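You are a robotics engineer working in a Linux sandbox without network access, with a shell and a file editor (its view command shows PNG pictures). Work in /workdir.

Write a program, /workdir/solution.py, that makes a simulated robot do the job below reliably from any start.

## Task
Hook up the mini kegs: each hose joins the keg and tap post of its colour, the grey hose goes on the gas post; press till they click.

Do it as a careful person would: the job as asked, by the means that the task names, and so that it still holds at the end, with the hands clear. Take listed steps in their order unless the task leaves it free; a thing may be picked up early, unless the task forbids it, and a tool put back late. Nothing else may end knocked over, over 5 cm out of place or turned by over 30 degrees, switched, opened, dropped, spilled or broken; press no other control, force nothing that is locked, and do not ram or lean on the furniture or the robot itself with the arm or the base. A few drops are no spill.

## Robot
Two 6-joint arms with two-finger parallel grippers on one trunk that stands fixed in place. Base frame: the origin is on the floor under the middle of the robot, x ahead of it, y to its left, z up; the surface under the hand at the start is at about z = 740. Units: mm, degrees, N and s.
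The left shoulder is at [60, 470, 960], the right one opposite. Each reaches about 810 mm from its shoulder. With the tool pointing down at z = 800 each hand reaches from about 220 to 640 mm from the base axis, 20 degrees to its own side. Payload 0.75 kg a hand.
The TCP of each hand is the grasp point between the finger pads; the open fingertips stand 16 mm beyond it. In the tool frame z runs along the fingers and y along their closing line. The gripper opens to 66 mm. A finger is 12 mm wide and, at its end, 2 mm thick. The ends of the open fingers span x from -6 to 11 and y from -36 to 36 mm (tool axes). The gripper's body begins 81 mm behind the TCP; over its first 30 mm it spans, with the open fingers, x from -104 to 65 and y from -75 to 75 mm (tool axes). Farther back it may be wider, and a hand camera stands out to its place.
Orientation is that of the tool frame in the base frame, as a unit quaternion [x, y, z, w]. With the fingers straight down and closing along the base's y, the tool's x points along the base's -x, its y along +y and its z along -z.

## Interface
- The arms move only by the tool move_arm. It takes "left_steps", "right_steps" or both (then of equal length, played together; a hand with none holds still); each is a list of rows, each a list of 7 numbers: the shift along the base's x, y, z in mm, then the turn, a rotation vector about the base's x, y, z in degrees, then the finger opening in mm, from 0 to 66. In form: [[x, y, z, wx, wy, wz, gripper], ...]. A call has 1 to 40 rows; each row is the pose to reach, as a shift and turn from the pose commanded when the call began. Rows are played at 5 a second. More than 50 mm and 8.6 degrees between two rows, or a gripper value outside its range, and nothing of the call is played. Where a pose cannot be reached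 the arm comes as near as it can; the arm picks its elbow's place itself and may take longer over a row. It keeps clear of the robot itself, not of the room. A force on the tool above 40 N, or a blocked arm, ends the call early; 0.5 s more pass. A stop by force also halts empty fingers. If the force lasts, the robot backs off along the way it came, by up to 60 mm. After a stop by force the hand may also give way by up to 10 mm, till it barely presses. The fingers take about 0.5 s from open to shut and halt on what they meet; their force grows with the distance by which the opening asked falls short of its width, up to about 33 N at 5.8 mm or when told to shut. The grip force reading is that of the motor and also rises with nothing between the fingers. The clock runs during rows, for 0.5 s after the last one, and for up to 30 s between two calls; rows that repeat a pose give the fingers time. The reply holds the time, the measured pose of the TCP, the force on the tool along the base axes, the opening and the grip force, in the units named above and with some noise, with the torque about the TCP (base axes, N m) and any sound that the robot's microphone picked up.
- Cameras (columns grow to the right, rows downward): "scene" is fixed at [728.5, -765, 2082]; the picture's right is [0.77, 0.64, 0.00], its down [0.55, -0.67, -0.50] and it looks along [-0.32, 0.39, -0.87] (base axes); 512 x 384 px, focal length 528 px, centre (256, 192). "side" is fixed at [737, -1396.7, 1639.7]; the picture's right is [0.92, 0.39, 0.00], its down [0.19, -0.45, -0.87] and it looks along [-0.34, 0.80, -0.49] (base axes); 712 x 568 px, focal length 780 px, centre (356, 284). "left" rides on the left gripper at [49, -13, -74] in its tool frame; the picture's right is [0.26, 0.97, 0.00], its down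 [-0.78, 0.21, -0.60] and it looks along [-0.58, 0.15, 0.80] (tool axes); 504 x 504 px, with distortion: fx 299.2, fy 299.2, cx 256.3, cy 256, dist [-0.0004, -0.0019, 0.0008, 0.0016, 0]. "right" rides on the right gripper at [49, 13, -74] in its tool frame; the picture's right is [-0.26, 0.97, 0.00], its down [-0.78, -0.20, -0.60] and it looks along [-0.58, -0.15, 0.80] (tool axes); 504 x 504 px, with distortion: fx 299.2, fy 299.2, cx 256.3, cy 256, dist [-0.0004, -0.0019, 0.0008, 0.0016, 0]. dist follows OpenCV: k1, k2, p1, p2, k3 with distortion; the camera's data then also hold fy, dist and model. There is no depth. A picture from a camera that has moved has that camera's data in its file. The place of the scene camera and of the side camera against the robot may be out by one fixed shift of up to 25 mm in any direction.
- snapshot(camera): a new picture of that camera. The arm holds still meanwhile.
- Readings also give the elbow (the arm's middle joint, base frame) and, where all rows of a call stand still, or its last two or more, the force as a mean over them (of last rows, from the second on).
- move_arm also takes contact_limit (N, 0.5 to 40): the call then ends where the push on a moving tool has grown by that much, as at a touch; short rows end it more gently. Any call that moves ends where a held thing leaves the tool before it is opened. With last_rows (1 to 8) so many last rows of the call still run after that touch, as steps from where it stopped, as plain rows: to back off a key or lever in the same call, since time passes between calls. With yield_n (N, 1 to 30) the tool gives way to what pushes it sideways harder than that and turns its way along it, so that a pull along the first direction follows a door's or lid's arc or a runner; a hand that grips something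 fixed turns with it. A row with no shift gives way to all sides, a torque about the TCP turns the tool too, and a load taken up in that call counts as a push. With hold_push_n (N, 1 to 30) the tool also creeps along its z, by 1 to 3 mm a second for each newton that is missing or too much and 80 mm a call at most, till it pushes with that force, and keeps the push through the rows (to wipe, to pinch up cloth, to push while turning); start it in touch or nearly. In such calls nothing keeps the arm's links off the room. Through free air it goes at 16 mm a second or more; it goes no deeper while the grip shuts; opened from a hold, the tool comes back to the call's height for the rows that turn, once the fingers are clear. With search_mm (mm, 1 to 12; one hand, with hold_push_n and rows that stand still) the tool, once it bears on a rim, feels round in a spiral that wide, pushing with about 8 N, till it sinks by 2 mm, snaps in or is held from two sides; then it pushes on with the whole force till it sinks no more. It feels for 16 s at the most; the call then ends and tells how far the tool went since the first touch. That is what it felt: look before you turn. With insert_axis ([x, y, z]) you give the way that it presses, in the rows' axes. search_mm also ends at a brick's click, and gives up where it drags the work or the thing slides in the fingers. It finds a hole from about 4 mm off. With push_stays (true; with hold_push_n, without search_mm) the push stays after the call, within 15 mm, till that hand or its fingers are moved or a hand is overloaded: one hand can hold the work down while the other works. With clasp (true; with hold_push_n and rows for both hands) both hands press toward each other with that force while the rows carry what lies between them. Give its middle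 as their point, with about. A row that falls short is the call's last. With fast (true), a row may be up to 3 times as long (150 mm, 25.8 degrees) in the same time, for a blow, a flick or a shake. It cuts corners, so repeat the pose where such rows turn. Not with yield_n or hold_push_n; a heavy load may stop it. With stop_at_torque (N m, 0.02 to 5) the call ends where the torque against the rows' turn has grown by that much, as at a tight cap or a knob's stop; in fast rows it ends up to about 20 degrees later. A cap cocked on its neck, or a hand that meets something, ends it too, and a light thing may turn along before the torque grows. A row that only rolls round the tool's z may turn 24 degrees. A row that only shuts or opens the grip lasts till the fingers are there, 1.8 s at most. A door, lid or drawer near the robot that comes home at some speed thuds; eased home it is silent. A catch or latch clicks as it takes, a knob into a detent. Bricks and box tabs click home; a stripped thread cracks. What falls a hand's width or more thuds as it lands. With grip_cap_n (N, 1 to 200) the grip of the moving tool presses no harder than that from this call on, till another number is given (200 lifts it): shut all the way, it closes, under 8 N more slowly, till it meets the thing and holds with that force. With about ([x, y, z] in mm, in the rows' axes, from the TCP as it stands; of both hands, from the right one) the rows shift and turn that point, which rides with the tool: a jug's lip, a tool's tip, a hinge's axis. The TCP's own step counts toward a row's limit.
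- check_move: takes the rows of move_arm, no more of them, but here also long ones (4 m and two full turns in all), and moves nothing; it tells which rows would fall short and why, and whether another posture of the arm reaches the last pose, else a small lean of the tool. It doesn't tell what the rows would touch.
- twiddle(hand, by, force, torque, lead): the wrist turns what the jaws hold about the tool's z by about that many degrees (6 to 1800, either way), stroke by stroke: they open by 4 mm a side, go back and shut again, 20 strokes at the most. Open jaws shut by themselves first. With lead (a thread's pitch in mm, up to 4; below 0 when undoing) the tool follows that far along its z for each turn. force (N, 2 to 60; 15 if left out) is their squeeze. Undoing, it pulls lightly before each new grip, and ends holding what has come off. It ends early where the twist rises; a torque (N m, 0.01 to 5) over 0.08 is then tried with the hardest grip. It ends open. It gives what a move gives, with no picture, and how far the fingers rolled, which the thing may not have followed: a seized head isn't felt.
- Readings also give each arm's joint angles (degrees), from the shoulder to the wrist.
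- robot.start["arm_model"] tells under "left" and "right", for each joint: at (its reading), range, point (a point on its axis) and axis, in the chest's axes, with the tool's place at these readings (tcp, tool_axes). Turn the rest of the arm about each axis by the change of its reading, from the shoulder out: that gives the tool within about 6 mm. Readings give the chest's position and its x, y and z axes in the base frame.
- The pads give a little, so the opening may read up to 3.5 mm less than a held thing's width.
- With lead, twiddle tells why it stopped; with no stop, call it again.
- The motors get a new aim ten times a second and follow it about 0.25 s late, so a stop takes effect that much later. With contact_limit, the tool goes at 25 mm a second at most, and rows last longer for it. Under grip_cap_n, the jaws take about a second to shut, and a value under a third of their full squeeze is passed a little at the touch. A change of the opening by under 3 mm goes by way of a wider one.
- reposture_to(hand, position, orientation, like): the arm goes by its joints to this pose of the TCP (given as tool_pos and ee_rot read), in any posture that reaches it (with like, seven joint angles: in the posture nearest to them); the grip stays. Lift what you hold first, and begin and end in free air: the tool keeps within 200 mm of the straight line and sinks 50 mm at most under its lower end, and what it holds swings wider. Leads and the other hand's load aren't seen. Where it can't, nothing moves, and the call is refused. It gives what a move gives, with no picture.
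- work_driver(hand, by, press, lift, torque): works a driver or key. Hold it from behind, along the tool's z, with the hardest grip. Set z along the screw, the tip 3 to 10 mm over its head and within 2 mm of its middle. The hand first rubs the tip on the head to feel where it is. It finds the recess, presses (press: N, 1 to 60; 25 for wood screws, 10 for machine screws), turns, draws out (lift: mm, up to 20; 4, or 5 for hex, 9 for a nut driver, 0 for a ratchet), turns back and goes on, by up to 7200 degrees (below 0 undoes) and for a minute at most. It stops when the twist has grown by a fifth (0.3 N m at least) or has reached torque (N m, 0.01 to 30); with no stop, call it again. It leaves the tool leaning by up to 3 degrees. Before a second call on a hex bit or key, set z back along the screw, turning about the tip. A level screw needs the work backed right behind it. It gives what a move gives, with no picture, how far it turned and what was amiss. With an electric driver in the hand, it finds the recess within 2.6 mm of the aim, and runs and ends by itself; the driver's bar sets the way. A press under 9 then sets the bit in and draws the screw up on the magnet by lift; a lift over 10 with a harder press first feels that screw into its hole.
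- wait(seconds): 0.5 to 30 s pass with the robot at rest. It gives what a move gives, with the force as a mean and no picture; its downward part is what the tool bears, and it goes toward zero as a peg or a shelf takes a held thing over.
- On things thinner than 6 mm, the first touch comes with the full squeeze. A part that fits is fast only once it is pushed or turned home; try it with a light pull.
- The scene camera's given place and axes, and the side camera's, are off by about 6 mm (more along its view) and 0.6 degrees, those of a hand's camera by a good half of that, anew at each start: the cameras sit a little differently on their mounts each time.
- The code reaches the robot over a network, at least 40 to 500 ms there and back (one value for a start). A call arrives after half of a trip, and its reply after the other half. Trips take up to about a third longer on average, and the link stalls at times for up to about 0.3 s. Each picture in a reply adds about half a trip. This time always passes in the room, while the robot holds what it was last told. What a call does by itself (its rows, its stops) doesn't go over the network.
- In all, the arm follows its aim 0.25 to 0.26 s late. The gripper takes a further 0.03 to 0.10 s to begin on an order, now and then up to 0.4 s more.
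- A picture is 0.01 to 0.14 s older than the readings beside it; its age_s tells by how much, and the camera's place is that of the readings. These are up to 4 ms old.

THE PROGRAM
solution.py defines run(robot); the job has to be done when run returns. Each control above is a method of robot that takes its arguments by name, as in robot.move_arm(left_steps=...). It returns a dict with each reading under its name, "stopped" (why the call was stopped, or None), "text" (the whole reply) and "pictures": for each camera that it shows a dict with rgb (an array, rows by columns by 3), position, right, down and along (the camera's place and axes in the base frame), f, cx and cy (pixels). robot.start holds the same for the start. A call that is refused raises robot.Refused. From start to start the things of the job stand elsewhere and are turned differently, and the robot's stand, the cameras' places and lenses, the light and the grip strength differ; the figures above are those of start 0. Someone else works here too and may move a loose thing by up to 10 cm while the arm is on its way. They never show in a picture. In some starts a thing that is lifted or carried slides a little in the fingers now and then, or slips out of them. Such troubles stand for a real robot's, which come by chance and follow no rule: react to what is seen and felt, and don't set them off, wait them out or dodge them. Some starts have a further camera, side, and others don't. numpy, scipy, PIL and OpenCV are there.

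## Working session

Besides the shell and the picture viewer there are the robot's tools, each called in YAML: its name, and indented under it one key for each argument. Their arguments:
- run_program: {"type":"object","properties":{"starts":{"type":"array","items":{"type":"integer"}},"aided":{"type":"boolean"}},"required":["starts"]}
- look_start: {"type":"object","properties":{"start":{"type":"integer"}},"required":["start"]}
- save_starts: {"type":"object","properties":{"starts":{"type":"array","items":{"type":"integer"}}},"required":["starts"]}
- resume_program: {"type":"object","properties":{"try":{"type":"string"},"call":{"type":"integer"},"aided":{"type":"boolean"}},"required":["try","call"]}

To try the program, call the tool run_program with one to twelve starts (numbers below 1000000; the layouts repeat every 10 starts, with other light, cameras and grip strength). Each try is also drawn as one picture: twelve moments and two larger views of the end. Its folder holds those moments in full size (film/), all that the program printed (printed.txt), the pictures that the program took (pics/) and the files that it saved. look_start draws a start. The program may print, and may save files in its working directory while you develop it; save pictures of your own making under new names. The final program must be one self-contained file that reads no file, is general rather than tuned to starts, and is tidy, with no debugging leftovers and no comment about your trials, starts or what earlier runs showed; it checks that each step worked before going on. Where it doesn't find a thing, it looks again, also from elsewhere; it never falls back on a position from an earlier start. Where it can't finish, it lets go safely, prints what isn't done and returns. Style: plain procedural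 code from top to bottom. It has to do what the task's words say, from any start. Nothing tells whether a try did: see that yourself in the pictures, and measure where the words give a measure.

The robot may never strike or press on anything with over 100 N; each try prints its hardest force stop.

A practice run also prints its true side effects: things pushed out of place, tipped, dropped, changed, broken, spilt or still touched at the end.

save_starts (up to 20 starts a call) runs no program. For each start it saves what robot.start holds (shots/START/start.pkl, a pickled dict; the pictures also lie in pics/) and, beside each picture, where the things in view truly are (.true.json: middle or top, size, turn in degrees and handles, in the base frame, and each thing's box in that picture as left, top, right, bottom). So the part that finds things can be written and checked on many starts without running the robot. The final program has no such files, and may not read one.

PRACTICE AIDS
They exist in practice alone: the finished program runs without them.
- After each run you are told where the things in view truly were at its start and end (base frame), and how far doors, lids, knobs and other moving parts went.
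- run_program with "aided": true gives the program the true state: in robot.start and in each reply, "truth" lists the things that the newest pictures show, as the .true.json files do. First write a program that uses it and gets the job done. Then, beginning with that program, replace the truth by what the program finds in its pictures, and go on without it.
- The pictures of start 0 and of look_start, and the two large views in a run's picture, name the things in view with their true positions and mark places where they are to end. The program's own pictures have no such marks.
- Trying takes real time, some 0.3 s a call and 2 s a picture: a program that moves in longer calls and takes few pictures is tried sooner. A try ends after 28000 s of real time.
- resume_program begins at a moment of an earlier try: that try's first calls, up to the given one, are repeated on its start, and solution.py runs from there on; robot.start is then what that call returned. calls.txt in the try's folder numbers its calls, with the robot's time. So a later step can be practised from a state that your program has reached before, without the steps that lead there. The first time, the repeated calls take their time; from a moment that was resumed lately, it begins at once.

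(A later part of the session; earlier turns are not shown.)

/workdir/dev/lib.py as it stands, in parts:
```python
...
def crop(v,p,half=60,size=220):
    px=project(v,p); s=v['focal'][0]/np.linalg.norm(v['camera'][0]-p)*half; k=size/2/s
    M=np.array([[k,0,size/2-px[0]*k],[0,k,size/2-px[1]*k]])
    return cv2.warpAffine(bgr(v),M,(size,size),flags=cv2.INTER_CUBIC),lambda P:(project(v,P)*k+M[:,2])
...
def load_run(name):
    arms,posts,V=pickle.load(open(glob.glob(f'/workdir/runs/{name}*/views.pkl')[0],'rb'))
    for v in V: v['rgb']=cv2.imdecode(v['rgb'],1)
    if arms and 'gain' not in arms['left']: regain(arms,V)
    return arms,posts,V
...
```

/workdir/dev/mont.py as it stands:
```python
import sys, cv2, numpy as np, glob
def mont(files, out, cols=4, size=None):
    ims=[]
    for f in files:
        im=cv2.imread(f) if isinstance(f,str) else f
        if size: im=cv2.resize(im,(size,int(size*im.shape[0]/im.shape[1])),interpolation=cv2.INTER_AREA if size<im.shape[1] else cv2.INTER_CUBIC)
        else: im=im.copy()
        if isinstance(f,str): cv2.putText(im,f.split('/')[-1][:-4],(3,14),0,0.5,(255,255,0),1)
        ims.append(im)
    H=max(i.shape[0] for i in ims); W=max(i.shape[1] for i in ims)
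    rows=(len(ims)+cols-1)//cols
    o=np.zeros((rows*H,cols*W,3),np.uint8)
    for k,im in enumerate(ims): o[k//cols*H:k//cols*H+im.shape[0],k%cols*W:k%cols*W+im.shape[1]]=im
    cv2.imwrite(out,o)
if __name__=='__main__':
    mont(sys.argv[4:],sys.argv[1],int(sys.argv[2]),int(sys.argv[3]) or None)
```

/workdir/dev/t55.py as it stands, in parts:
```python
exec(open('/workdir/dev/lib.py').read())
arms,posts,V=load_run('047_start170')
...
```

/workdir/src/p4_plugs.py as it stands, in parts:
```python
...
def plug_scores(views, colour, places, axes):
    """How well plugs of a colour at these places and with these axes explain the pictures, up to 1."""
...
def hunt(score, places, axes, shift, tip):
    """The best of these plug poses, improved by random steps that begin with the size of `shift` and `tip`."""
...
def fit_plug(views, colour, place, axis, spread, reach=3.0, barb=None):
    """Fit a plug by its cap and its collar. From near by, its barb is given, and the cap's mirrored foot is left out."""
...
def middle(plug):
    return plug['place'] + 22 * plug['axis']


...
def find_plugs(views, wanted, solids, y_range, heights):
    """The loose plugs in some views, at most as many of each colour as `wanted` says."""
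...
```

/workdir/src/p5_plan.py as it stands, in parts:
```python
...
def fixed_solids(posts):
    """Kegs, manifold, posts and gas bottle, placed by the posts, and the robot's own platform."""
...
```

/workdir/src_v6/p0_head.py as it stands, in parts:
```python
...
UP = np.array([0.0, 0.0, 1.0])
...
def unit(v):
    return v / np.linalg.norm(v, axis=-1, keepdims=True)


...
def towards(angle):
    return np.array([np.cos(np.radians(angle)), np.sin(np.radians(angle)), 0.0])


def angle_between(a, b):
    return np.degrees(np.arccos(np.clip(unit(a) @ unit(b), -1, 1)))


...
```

View /workdir/v/a.png

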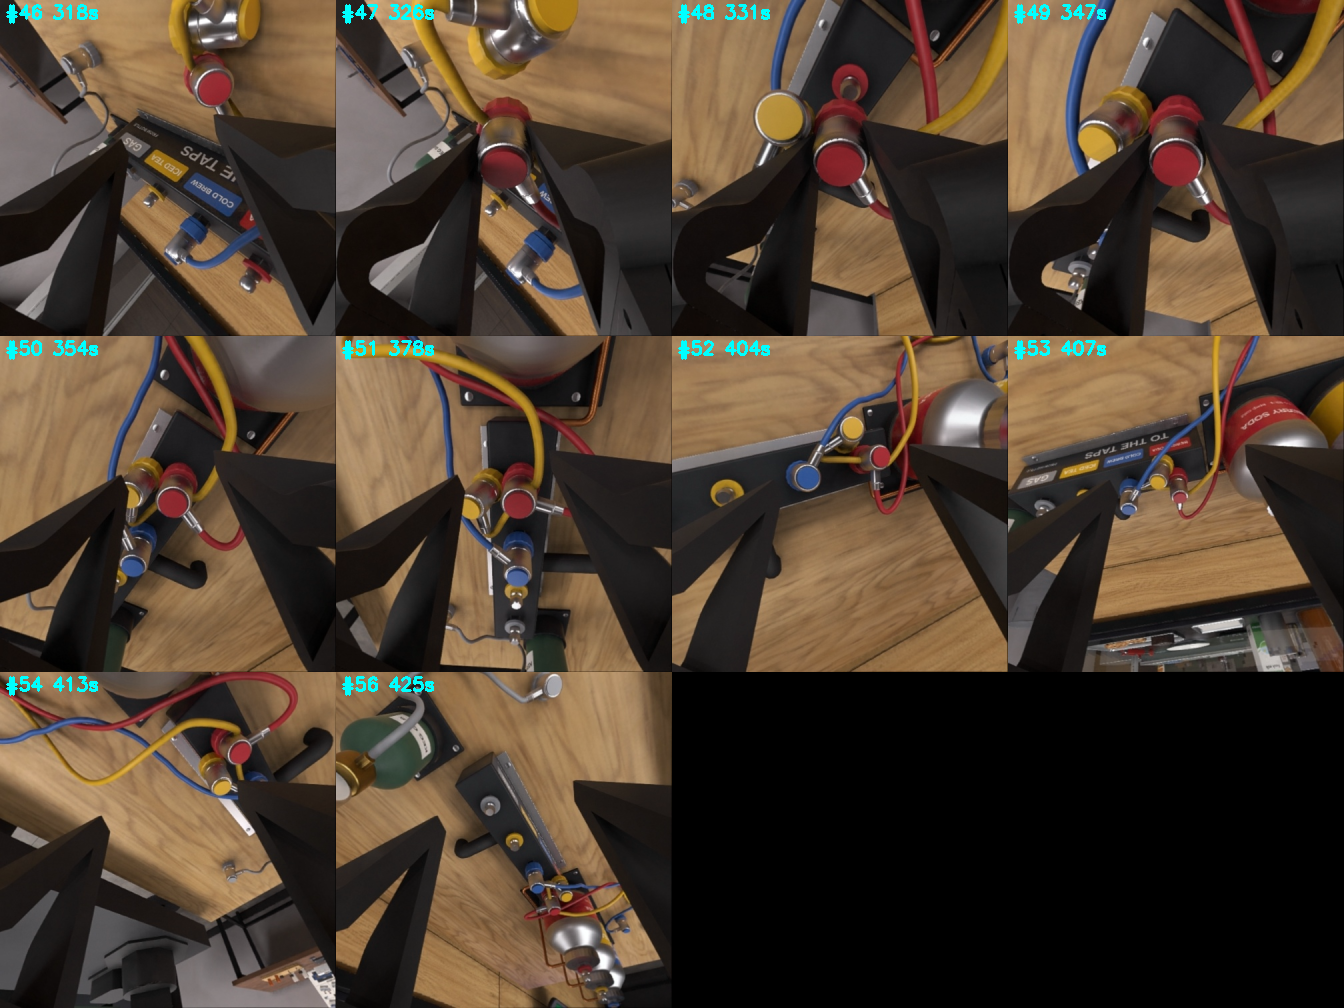

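```bash
cd /workdir && cat > dev/t59.py <<'E'
exec(open('/workdir/dev/lib.py').read())
arms,posts,V=load_run(sys.argv[1]); p=np.array([float(x) for x in sys.argv[2].split(',')]); half=float(sys.argv[3]); ims=[]
for n in map(int,sys.argv[4].split(',')):
    im=crop(V[n],p,half,330)[0]; cv2.putText(im,'#%d %ds'%(n,V[n]['clock']),(5,18),0,.6,(255,255,0),2); ims.append(im)
ims+=[ims[0]*0]*(-len(ims)%4)
cv2.imwrite('/workdir/v/a.png',np.vstack([np.hstack(ims[i:i+4]) for i in range(0,len(ims),4)]))
E
python dev/t59.py 051_start220 475,-185,845 65 50,51,52,54,104,105,108,110; awk '$1>=623 && $1<=640' runs/051*220/dbg.txt | cut -c1-150; cat dev/x7.py | head -60
```

```text
 623  stock 3.3s [104, 105, 106] yel[ 454 -190  840] t12 b-69 m0.23 | all 5
 623   hoses yel n6 lead33 w33 c182;
 623 JOB 1.6s SEAT tap yellow right (27, 15, 315, 0) 4.6 yel[ 454 -190  840] t12 b-69 m0.23  
 630   refit #107 [-0.1  0.1  0.3] q0.85
 637   grip 22.7
 639   LOST yel[ 455 -194  762] t0 b-74 m0.00
def shot(robot, name):
    r = robot.snapshot(camera='scene'); cv2.imwrite(name + '.jpg', r['pictures']['scene']['rgb'][..., ::-1])
    return ' '.join('%s%s t%.0f' % (x['name'][0], np.round(x['centre']).astype(int), x['tilt']) for x in r['truth'] if 'plug' in x['name'] and x['centre'][1] < 0)
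def experiment(robot):
    global make_room
    work = get_ready(robot); L, R = work['arms']['left'], work['arms']['right']
    inspect(work, plug_of(work, 'red', -1)); red, yel = plug_of(work, 'red', -1), plug_of(work, 'yellow', -1)
    views = yel['views'] + views_around(work, np.array([305, -90, 750.]))
    maps = [hose_maps(v, work['plugs']) for v in views]
    hose = follow_hose(views, maps, 'yellow', barb_end(yel), work['fixed'], 420); _log(hose[::4].astype(int).tolist())
    k = np.argmin(np.abs(hose[:, 1] + 70))
    fake = dict(yel, hose=hose[k - 6:k + 7], views=views)
    picks = [p for p in hose_grasps(work, fake) if p[1] is L]; pose = picks[0][2]; _log(pose[0], pose[1][:, 2])
    job = [p for p in ways_to_take(work, red, 10) if p['arm'] is R and p['grasp'][0] > 20][0]; _log(job['grasp'], job['cost'])
    held = take(work, job); L['grip'] = OPENING
    travel(work, L, retreat(pose, 62)); settle(work, L, retreat(pose, 32), (2, 5), 3); settle(work, L, (pose[0] - UP, pose[1]), (2, 1.2), 3); set_grip(work, L, 0.0)
    _log(shot(robot, 'a0'))
    for i in range(1, 10):
        r = shift(work, R, np.array([0, 0, 16.]), 6.0)
        _log(i, tool_pose(R)[0], R['force'], L['force'], R['opening'], L['opening'], shot(robot, 'a%d' % i))
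        if r['stopped']: break
    for i in range(8):
        r = shift(work, R, np.array([0, -8, 10.]), 6.0)
        _log(i, tool_pose(R)[0], R['force'], L['force'], R['opening'], L['opening'], shot(robot, 'b%d' % i))
        if r['stopped']: break
```

View /workdir/v/a.png

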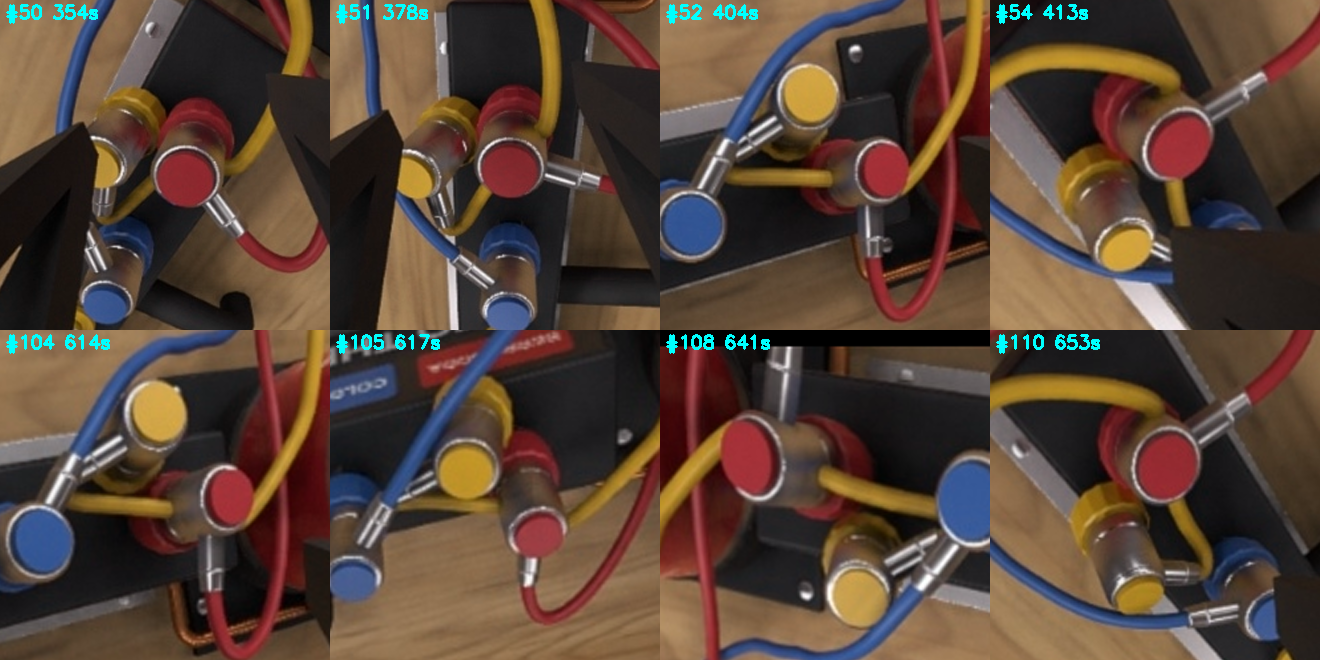

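```bash
cd /workdir && cat > dev/t60.py <<'E'
exec(open('/workdir/dev/lib.py').read())
arms,posts,V=load_run('051_start220'); fixed=fixed_solids(posts)
seated=[dict(colour='red',place=posts['tap','red'],axis=UP,barb=towards(-25)),dict(colour='blue',place=posts['tap','blue'],axis=UP,barb=towards(135))]
solids=np.concatenate([fixed,*map(plug_solids,seated)])
_pn=plug_near
def plug_near(views,c,spot,solids):
    r=_pn(views,c,spot,solids); print('   try',spot,r and (middle(r),int(angle_between(r['axis'],UP)),len(r['views']),round(r['merit'],2))); return r
for n in (52,78,104,108):
    views=V[n:n+3]; print(n,[v['camera'][0] for v in views])
    find_plugs(views,dict(yellow=1),solids,(-340,-10),(16,44,72,100,128))
    ax=unit(np.array([-.2,.05,1])); pl=np.array([454,-190,840.])-22*ax
    place,axis,lk=hunt(lambda p,a:plug_scores(views,'yellow',p,a),np.tile(pl,(6,1)),np.tile(ax,(6,1)),3.,8.)
    p2=fit_plug(views,'yellow',place,axis,(5,5,5,12,12)); print('  true start',place+22*axis,round(lk,2),p2[0]+22*p2[1],round(p2[2],2))
E
python dev/t60.py; sed -n 45,63p src/p3_find.py
```

```text
52 [array([ 461.5, -270.5, 1033.1]), array([ 290.7, -150.2, 1040.1]), array([ 449.1,  -68.1, 1043.2])]
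   try [ 450.  -192.5  868. ] (array([ 453.9, -189.9,  839.2]), 12, 3, np.float64(0.25))
   try [ 492.5 -105.   784. ] (array([ 483.7, -106.7,  770.1]), 25, 2, np.float64(0.04))
   try [ 327.5 -125.   756. ] (array([ 323.1, -138.3,  759.6]), 70, 1, np.float64(0.04))
   try [ 335. -115.  784.] (array([ 336.9, -125.5,  769.5]), 30, 1, np.float64(0.01))
   try [ 315.  -107.5  756. ] (array([ 304.6, -114.2,  765.7]), 66, 1, np.float64(0.02))
   try [335.  -22.5 756. ] (array([323.4, -15.7, 759.3]), 66, 1, np.float64(0.03))
   try [325.  -52.5 756. ] (array([307.1, -51.9, 761.9]), 66, 1, np.float64(0.04))
   try [ 472.5 -305.   868. ] (array([ 486.6, -311.7,  882.9]), 67, 1, np.float64(0.0))
  true start [ 453.8 -190.   839.2] 0.56 [ 453.9 -189.9  839.1] 0.78
78 [array([ 475.1, -309.9, 1043.9]), array([ 314.8, -189.7, 1042.3]), array([ 467.9, -106.9, 1044.3])]
   try [375. -45. 784.] (array([357.6, -36.7, 767.1]), 55, 1, np.float64(0.01))
   try [365.  -12.5 756. ] (array([368. ,  -6.7, 768.1]), 45, 1, np.float64(0.04))
   try [412.5 -42.5 784. ] (array([426.9, -30.3, 769.9]), 47, 1, np.float64(0.02))
   try [ 450. -195.  868.] (array([ 465.9, -199.3,  862.6]), 105, 3, np.float64(0.04))
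   try [ 342.5 -115.   756. ] (array([ 342.2, -100.1,  758.1]), 96, 1, np.float64(0.04))
   try [ 357.5 -115.   784. ] (array([ 356. , -102.6,  751.3]), 93, 1, np.float64(0.02))
   try [387.5 -12.5 756. ] (array([382.9,   0.2, 765.7]), 46, 1, np.float64(0.04))
   try [ 312.5 -102.5  756. ] (array([324.8, -90.2, 752.3]), 96, 1, np.float64(0.02))
  true start [ 453.5 -189.6  840.2] 0.54 [ 453.9 -189.6  839.9] 0.72
104 [array([ 477. , -309.8, 1046.1]), array([ 314.9, -190.5, 1042.8]), array([ 468.7, -107.5, 1043.9])]
   try [375. -45. 784.] (array([372.1, -27.8, 765.9]), 53, 1, np.float64(0.01))
   try [410. -45. 784.] (array([411.1, -47.2, 762.2]), 9, 1, np.float64(0.02))
   try [ 450. -195.  868.] (array([ 467.7, -198.4,  862.7]), 100, 3, np.float64(0.03))
   try [ 342.5 -115.   756. ] (array([341.7, -97.2, 752. ]), 94, 1, np.float64(0.02))
   try [ 352.5 -112.5  784. ] (array([ 358.6, -100.1,  753.6]), 96, 1, np.float64(0.01))
   try [362.5 -17.5 756. ] (array([364.9,  -6. , 765.9]), 45, 1, np.float64(0.04))
   try [312.5 -80.  756. ] (array([292.4, -67.1, 753.2]), 98, 1, np.float64(0.09))
   try [ 315.  -102.5  756. ] (array([328.7, -88.3, 758.3]), 102, 1, np.float64(0.03))
  true start [ 453.9 -189.8  840.6] 0.53 [ 453.8 -189.6  839.7] 0.69
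108 [array([ 481.5, -314. , 1040. ]), array([ 317.4, -195.7, 1039.8]), array([ 469.4, -111.2, 1044.3])]
   try [ 547.5 -137.5  784. ] (array([ 553.8, -129.6,  770.1]), 49, 1, np.float64(0.03))
   try [ 575.  -132.5  756. ] (array([ 580.4, -123.4,  767.1]), 51, 1, np.float64(0.05))
   try [ 560.  -112.5  756. ] (array([565.5, -99.5, 767.4]), 43, 1, np.float64(0.08))
   try [ 535. -120.  784.] (array([547.5, -99.3, 767.9]), 48, 1, np.float64(0.07))
   try [310.  -97.5 756. ] (array([326. , -87.7, 751. ]), 96, 1, np.float64(0.03))
   try [325.  -97.5 784. ] (array([335. , -88.7, 765.1]), 67, 1, np.float64(0.02))
   try [325.  -42.5 756. ] (array([318. , -36.5, 769.4]), 39, 1, np.float64(0.05))
   try [362.5 -30.  784. ] (array([369.3,  -8.7, 768. ]), 51, 1, np.float64(0.04))
  true start [ 452.3 -194.6  835.3] 0.64 [ 452.5 -195.1  836.3] 0.82
def level_colours(views, grid):
    """Mean colour fit at the points of a level grid, over the views that look down on them."""
    total, weights = 0.0, 0.15
    for view in views:
        maps, clear = colour_maps(view)
        pixels, sight = project(view, grid), view['camera'][0] - grid
        distance = np.linalg.norm(sight, axis=-1)
        weight = (ramp(sight[..., 2] / distance, 0.35, 0.8) * np.minimum(1, 280 / distance) ** 2).astype(np.float32)
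        total = total + sample(cv2.merge(list(maps)), pixels) * weight[..., None]
        weights = weights + sample(clear, pixels) * weight
    return total / weights[..., None]


def round_spots(layers, inner, outer, step):
    """How much each place looks like a filled ring of these radii with nothing of its colour around it."""
    return (cv2.filter2D(layers, -1, annulus(inner, outer, step))
            - cv2.filter2D(layers, -1, annulus(outer + 2.5, outer + 7, step)))
```

```bash
cd /workdir; ls; wc -l src/*.py dev/trace.py; cat build.sh
```

```text
__pycache__
build.sh
cache
dev
pics
runs
shots
solution.py
src
src_v2
src_v3
src_v4
src_v5
src_v6
start0
v
xbuild.sh
    62 src/p0_head.py
   166 src/p1_arm.py
   202 src/p2_calib.py
   171 src/p3_find.py
   259 src/p4_plugs.py
   454 src/p5_plan.py
   643 src/p6_act.py
    91 dev/trace.py
  2048 total
#!/bin/bash
cd /workdir; cat src/p*.py > solution.py; [ "$1" = dev ] && cat dev/trace.py >> solution.py; python -m pyflakes solution.py 2>/dev/null; python -m py_compile solution.py; wc -l solution.py
```

```bash
cd /workdir; cat src/p0_head.py src/p4_plugs.py
```

```text
"""Hook up the mini kegs: press each hose's plugs onto the posts of its colour.

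Units are mm, degrees and N. A pose is a pair (position, rotation matrix) in the base frame.
"Read" poses are what the motors report; "true" poses are corrected by the calibration.
"""
import cv2
import numpy as np
from scipy.spatial.transform import Rotation

HANDS = ('left', 'right')
UP = np.array([0.0, 0.0, 1.0])
TABLE = 740.0


# ---------------------------------------------------------------- geometry

def unit(v):
    return v / np.linalg.norm(v, axis=-1, keepdims=True)


def wrap(angle):
    return (angle + 180.0) % 360.0 - 180.0


def ramp(value, low, high):
    return np.clip((value - low) / (high - low), 0, 1)


def heading(v):
    return np.degrees(np.arctan2(v[1], v[0]))


def towards(angle):
    return np.array([np.cos(np.radians(angle)), np.sin(np.radians(angle)), 0.0])


def angle_between(a, b):
    return np.degrees(np.arccos(np.clip(unit(a) @ unit(b), -1, 1)))


def rot_z(angle):
    c, s = np.cos(np.radians(angle)), np.sin(np.radians(angle))
    return np.array([[c, -s, 0], [s, c, 0], [0, 0, 1]])


def rot_y(angle):
    c, s = np.cos(np.radians(angle)), np.sin(np.radians(angle))
    return np.array([[c, 0, s], [0, 1, 0], [-s, 0, c]])


def turn(vector):
    return cv2.Rodrigues(np.radians(np.asarray(vector, float)))[0]


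def turn_vector(matrix):
    return Rotation.from_matrix(matrix).as_rotvec(degrees=True)


def leaning(azimuth, lean):
    """Tool axes with the fingers pointing down and, by `lean`, towards `azimuth`."""
    return rot_z(azimuth) @ rot_y(180.0 - lean)


def part_pattern(part):
    """Where a coloured part of a plug, and the rim around it, show when seen from 0, 10 ... 180 degrees off its axis."""
    u, v = np.meshgrid(*[np.linspace(-1.6, 1.6, 65) * part[2]] * 2, indexing='ij')
    middle, patterns = (part[0] + part[1]) / 2, []
    for angle in np.radians(np.arange(0, 181, 10)):
        label = np.zeros(u.shape)
        for foot, top, radius in (COLLAR, BODY, CAP)[::1 if angle < np.pi / 2 else -1]:
            bulge = np.sqrt(np.maximum(radius ** 2 - v ** 2, 0)) * abs(np.cos(angle))
            label[(np.abs(v) < radius) & (u > (foot - middle) * np.sin(angle) - bulge)
                  & (u < (top - middle) * np.sin(angle) + bulge)] = radius
        own = (label == part[2]).astype(np.float32)
        rim = cv2.dilate(own, disc(17)) * np.isin(label, (0, BODY[2]))
        patterns.append([cv2.resize(layer, (13, 13), interpolation=cv2.INTER_AREA).ravel() for layer in (own, rim)])
    return np.stack([u[2::5, 2::5].ravel(), v[2::5, 2::5].ravel()], 1).astype(np.float32), np.array(patterns)


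PATTERNS = {part: part_pattern(part) for part in (COLLAR, CAP)}


def plug_scores(views, colour, places, axes):
    """How well plugs of a colour at these places and with these axes explain the pictures, up to 1."""
    total, weights = 0.0, 0.0
    for part, (spots, patterns) in PATTERNS.items():
        middles = places + axes * (part[0] + part[1]) / 2
        for view in views:
            sight = view['camera'][0] - middles
            distance = np.linalg.norm(sight, axis=1, keepdims=True)
            sideways = unit(np.cross(sight, axes) + 1e-6)
            steps = np.stack([np.cross(sideways, sight / distance), sideways], 1)
            centre = project(view, middles)[:, None].astype(np.float32)
            pixels = centre + spots @ (project(view, middles[:, None] + steps).astype(np.float32) - centre)
            maps, clear = colour_maps(view)
            angle = np.degrees(np.arccos(np.clip(np.sum(sight / distance * axes, 1), -1, 1)))
            pattern = patterns[np.rint(angle / 10).astype(int)]
            fit = np.einsum('nkp,np->nk', pattern, sample(maps[COLOURS.index(colour)], pixels))
            seen = np.einsum('nkp,np->nk', pattern, sample(clear, pixels))
            weight = np.sqrt(seen[:, 0]) * part[2] * np.minimum(1.5, 280 / distance[:, 0])
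            total = total + weight * (fit[:, 0] / (seen[:, 0] + 0.5) - fit[:, 1] / (seen[:, 1] + 0.5))
            weights = weights + weight
    return total / (weights + 15)


def hunt(score, places, axes, shift, tip):
    """The best of these plug poses, improved by random steps that begin with the size of `shift` and `tip`."""
    dice = np.random.default_rng(0)
    for size in (1.0, 0.7, 0.45, 0.25):
        best = np.argsort(-score(places, axes))[np.arange(96) % 6]
        steps = dice.normal(size=(2, 96, 3)) * size * (np.arange(96) >= 6)[:, None]
        middles = places[best] + 22 * axes[best] + steps[0] * shift
        axes = unit(axes[best] + steps[1] * np.radians(tip))
        places = middles - 22 * axes
    scores = score(places, axes)
    return places[np.argmax(scores)], axes[np.argmax(scores)], scores.max()


def fit_plug(views, colour, place, axis, spread, reach=3.0, barb=None):
    """Fit a plug by its cap and its collar. From near by, its barb is given, and the cap's mirrored foot is left out."""
    def hiders(view, place, axis, part):
        faces_cap = (view['camera'][0] - place - axis * part[1]) @ axis > 0
        solids = [rims(place, axis, BODY, 0.7)] if faces_cap == (part is COLLAR) else []
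        if barb is not None and part is CAP and faces_cap:
            solids.append(rims(place, axis, (BARB_HEIGHT, CAP[0], CAP[2] - 0.2)))
        if barb is not None and part is COLLAR and barb @ (view['camera'][0] - place) > 0:
            solids.append(rims(place + BARB_HEIGHT * axis, barb, (BODY[2], 42, 5.5)))
        return solids

    return fit_outlines(views, colour, place, axis, [CAP, COLLAR], hiders, spread, reach)


def underside(places, axes):
    """The height of the lowest point of plugs."""
    lean = np.linalg.norm(axes[..., :2], axis=-1)
    return places[..., 2] + np.minimum(-COLLAR[2] * lean, BODY[1] * axes[..., 2] - BODY[2] * lean)


def find_barb(views, colour, place, axis):
    """The direction of a plug's barb, a bright and streaky stem at which the hose begins, and how sure it is."""
    first, second = across(axis)
    angles = np.radians(np.arange(0, 360, 4.0))[:, None]
    ways = np.cos(angles) * first + np.sin(angles) * second
    stems = place + axis * BARB_HEIGHT + ways[:, None] * np.array([17, 21, 25, 29, 32, 38, 40])[:, None]
    offsets = np.array([-7, -3.6, -2.4, -1.2, 0, 1.2, 2.4, 3.6, 7])[:, None]
    total, weights = 0.0, 0.2
    for view in views:
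        sight = view['camera'][0] - stems[:, 0]
        pixels = project(view, stems[:, :, None] + unit(np.cross(sight, ways))[:, None, None] * offsets)
        maps, clear = colour_maps(view)
        light = np.log(sample(view['rgb'], pixels[:, :5]) + 10.0)
        white = light.min(3).mean(1)
        cues = [ramp(white[:, 2:7].max(1) - white[:, [0, 8]].max(1), 0, 0.8),
                ramp(np.abs(np.diff(light.mean((1, 3))[:, 1:8], 2)).mean(1), 0, 0.25),
                sample(maps[COLOURS.index(colour)], pixels[:, 5:, 3:6]).mean((1, 2)),
                sample(maps[:3].max(0), pixels[:, :5, 3:6]).mean((1, 2))]
        weight = sample(clear, pixels[..., 4, :]).min(1) * np.minimum(2, 280 / np.linalg.norm(sight, axis=1)) ** 2
        total, weights = total + weight * np.array(cues), weights + weight
    bright, streaky, hose, coloured = total / weights
    scores = (bright + 0.05) * (streaky + 0.05) * (hose + 0.5) * (1.1 - coloured)
    scores *= ramp(stems[:, 4, 2], TABLE - 6, TABLE) + 1e-3
    best = np.argmax(scores)
    return unit((np.maximum(scores - 0.6 * scores[best], 0) * (ways @ ways[best] > 0.9)) @ ways), scores[best]


def middle(plug):
    return plug['place'] + 22 * plug['axis']


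def gap(plug, other):
    return np.linalg.norm(middle(plug) - middle(other))


def plug_near(views, colour, spot, solids):
    """The plug that fits best near a patch of its colour, which may be its cap or its collar."""
    views = [view for view in seeing(views, spot, 480) if clearance(np.linspace(spot, view['camera'][0], 40), solids) > 0]
    views = sorted(views, key=lambda view: np.linalg.norm(view['camera'][0] - spot))[:4]
    if not views:
        return None
    axes = np.array([rot_z(azimuth) @ rot_y(tilt) @ UP for tilt in (3, 22, 45, 70, 92) for azimuth in range(0, 360, 20)] * 2)
    places = spot - axes * np.repeat([44, 6.5], len(axes) // 2)[:, None]
    places[:, 2] += np.maximum(TABLE - underside(places, axes), 0 if spot[2] > TABLE + 50 else -100)

    def score(places, axes):
        height = underside(places, axes) - TABLE
        return plug_scores(views, colour, places, axes) - 0.1 * ramp(height, 6, 25) - 0.4 * ramp(height, -2, -15)

    place, axis, likeness = hunt(score, places, axes, 4.0, 10.0)
    if likeness < 0.2:
        return None
    place, axis, quality = fit_plug(views, colour, place, axis, (5, 5, 5, 12, 12))
    barb, sure = find_barb(views, colour, place, axis)
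    merit = likeness * quality * (0.7 + 0.3 * ramp(sure, 0.03, 0.2)) * ramp(place[0], 200, 240)
    merit *= (0.6 if len(views) < 2 else 1.0) * (1 - 0.3 * ramp(underside(place, axis) - TABLE, 15, 40))
    return dict(colour=colour, place=place, axis=axis, barb=barb, views=views, merit=merit)


def find_plugs(views, wanted, solids, y_range, heights):
    """The loose plugs in some views, at most as many of each colour as `wanted` says."""
    grids = np.array([level_grid((210, 660), y_range, TABLE + height, 2.5) for height in heights])
    spots = np.array([round_spots(level_colours(views, grid), -5, 9, 2.5) * (1 if height < 50 else 0.7)
                      for grid, height in zip(grids, heights)])
    plugs = []
    for colour, count in wanted.items():
        left, found, tries = spots[..., COLOURS.index(colour)], [], 0
        while left.max() > 0.08 and tries < count + 2 + len(heights) and sum(plug['merit'] > 0.35 for plug in found) < count:
            spot = grids[np.unravel_index(np.argmax(left), left.shape)].astype(float)
            left[np.linalg.norm(grids - spot, axis=-1) < 20] = 0
            if clearance(spot[None], solids) < 4:
                continue
            plug, tries = plug_near(views, colour, spot, solids), tries + 1
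            if plug and plug['merit'] > 0.13 and clearance(middle(plug)[None], solids) > 4:
                if all(plug['merit'] > other['merit'] or gap(plug, other) > 30 for other in found):
                    found = [other for other in found if gap(plug, other) > 30] + [plug]
                if plug['merit'] > 0.35:
                    left[np.linalg.norm(grids - middle(plug), axis=-1) < 36] = 0
        plugs += sorted(found, key=lambda plug: -plug['merit'])[:count]
    return plugs


def plug_on(views, colour, post):
    """The plug that fits best on a post; its merit tells whether there is one."""
    place, axis, likeness = hunt(lambda places, axes: plug_scores(views, colour, places, axes),
                                 post + np.arange(0, 12, 2)[:, None] * UP, np.tile(UP, (6, 1)), 2.0, 4.0)
    place, axis, quality = fit_plug(views, colour, place, axis, (3, 3, 4, 5, 5))
    return dict(colour=colour, place=place, axis=axis, barb=find_barb(views, colour, place, axis)[0], views=views, merit=likeness * quality)


def swung(held, place, axis):
    """A held plug at a new place and with a new axis; its barb turns along."""
    barb = turn(np.degrees(np.cross(held['axis'], axis))) @ held['barb']
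    return dict(held, place=place, axis=axis, barb=unit(barb - (barb @ axis) * axis))


def by_collar(held):
    return held['width'] > 2 * BODY[2]


def fit_in_hand(view, held):
    """Where a plug that may have slid, swung or rolled sits between the fingers, in the tool frame; None if not seen."""
    (place, axes), camera = view['tool'], view['camera']
    maps = np.array([cv2.morphologyEx(layer, cv2.MORPH_OPEN, disc(5)) for layer in colour_maps(view)[0]])
    views = [dict(view, maps=maps, camera=(axes.T @ (camera[0] - place), axes.T @ camera[1]))]
    swings = [rot_y(angle) for angle in range(-120, 121, 10) for _ in range(9)]
    slides = np.tile(np.arange(-16, 17, 4), len(swings) // 9)
    places = np.array([PAD + swing @ (held['place'] + slide * held['axis'] - PAD) for swing, slide in zip(swings, slides)])

    def score(places, axes):
        slid = np.linalg.norm(places + axes * ((PAD - held['place']) @ held['axis']) - PAD, axis=1)
        return plug_scores(views, held['colour'], places, axes) + 0.1 * ramp(axes @ held['axis'], 0, 1) - 0.02 * slid

    roll = 3.0 if by_collar(held) else 1.0
    place, axis, _ = hunt(score, places, swings @ held['axis'], np.array([3.5, 0.7 * roll, 3.5]), np.array([6, 2 * roll, 6]))
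    fits = [fit_plug(views, held['colour'], held['place'], held['axis'], (1.5, 1, 1.5, 1.5, 2), 1.5, held['barb']),
            fit_plug(views, held['colour'], place, axis, (5, 2 * roll, 5, 5 * roll, 8), 3.0, swung(held, place, axis)['barb'])]
    places, axes, qualities = map(np.array, zip(*fits))
    best = np.argmax(qualities + score(places, axes) + [0.2, 0])
    needed = 0.35 + 0.25 * ramp(angle_between(axes[best], held['axis']), 5, 12)
    return swung(held, places[best], axes[best]) if qualities[best] > needed else None


# ---------------------------------------------------------------- finding hoses

def hose_maps(view, plugs):
    """How well each pixel fits the middle of a hose of each colour, and whether it is clear of fingers and plugs."""
    maps, clear = colour_maps(view)
    maps, clear = cv2.merge(list(maps)), clear.copy()
    for plug in plugs:
        for part in (COLLAR, BODY, CAP) if project(view, plug['place']).min() > -100 else ():
            cv2.fillConvexPoly(clear, cv2.convexHull(project(view, rims(plug['place'], plug['axis'], part, 0.5)).astype(np.int32)), 0)
    wide = cv2.morphologyEx(cv2.morphologyEx(maps, cv2.MORPH_CLOSE, np.ones((3, 3))), cv2.MORPH_OPEN, disc(19))
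    thin = cv2.dilate(maps * (1 - cv2.dilate(wide, disc(3))) * clear[..., None], disc(3))
    return np.minimum(1.15 * cv2.GaussianBlur(thin, (0, 0), 1.5), 1) * clear[..., None], clear


def hose_scores(views, maps, points):
    """How well the views agree on a hose of each colour at some points; one view alone counts for less."""
    votes, voters = 0.0, 0.0
    for view, (fit, clear) in zip(views, maps):
        pixels = project(view, points.astype(np.float32), [part.astype(np.float32) for part in view['camera']])
        votes, voters = votes + sample(fit, pixels), voters + sample(clear, pixels)
    return (votes + 0.25 * np.maximum(2 - voters, 0)[..., None]) / np.maximum(voters, 2)[..., None]


def barb_end(plug):
    return plug['place'] + BARB_HEIGHT * plug['axis'] + 34 * plug['barb'], plug['barb']


def follow_hose(views, maps, colour, start, solids, length):
    """The points, 6 mm apart, along which a hose most likely runs on from a point and a direction, as far as it shows."""
    dice, paths, ways, totals = np.random.default_rng(0), start[0][None, None], start[1][None], np.zeros((1, 1))
    for count in range(int(length / 6)):
        parents, limber = np.arange(1500) % len(paths), 1.0 if count > 5 else 3.0
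        tips = paths[parents, -1] + 6 * unit(ways[parents] + limber * dice.normal(size=(1500, 3)) * dice.uniform(0.03, 0.5, (1500, 1)))
        tips[:, 2] = np.maximum(tips[:, 2], TABLE + 3)
        steps = unit(tips - paths[parents, -1])
        gain = hose_scores(views, maps, tips)[:, COLOURS.index(colour)] ** 2 - (clearances(tips, solids) < 0)
        gain -= 0.3 + 0.0006 * (tips[:, 2] - TABLE) + (tips[:, 2] > TABLE + 245) + 3 * (1 - np.sum(steps * ways[parents], 1)) / limber ** 2
        gain -= np.any(np.linalg.norm(paths[parents, :-4] - tips[:, None], axis=2) < 8, axis=1)
        order = np.argsort(-totals[parents, -1] - gain)
        best = order[np.sort(np.unique(np.rint(np.c_[tips / 2.5, steps * 2.5][order]), axis=0, return_index=True)[1])[:300]]
        paths = np.concatenate([paths[parents[best]], tips[best, None]], 1)
        ways, totals = steps[best], np.c_[totals[parents[best]], totals[parents[best], -1] + gain[best]]
        if totals[0, -1] < totals[0].max() - 4:
            break
    return paths[0, :np.argmax(totals[0]) + 1]


def hose_cloud(views, maps, spot, solids):
    """Points on all hoses around a spot."""
    grid = np.array([level_grid((spot[0] - 60, spot[0] + 60), (spot[1] - 60, spot[1] + 60), height, 3.0)
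                     for height in np.arange(max(spot[2] - 36, TABLE - 3), spot[2] + 50, 3.0)])
    scores = hose_scores(views, maps, grid)
    points = grid[2:-2][np.minimum(scores[:-4], scores[4:]).max(-1) > 0.72]
    return points[clearances(points, solids) > 4]


def bearings(plug, points):
    """How far a line of points has gone round a plug from its barb, counted on through whole turns."""
    offsets = points - plug['place']
    return np.degrees(np.unwrap(np.arctan2(offsets @ np.cross(plug['axis'], plug['barb']), offsets @ plug['barb'])))
```

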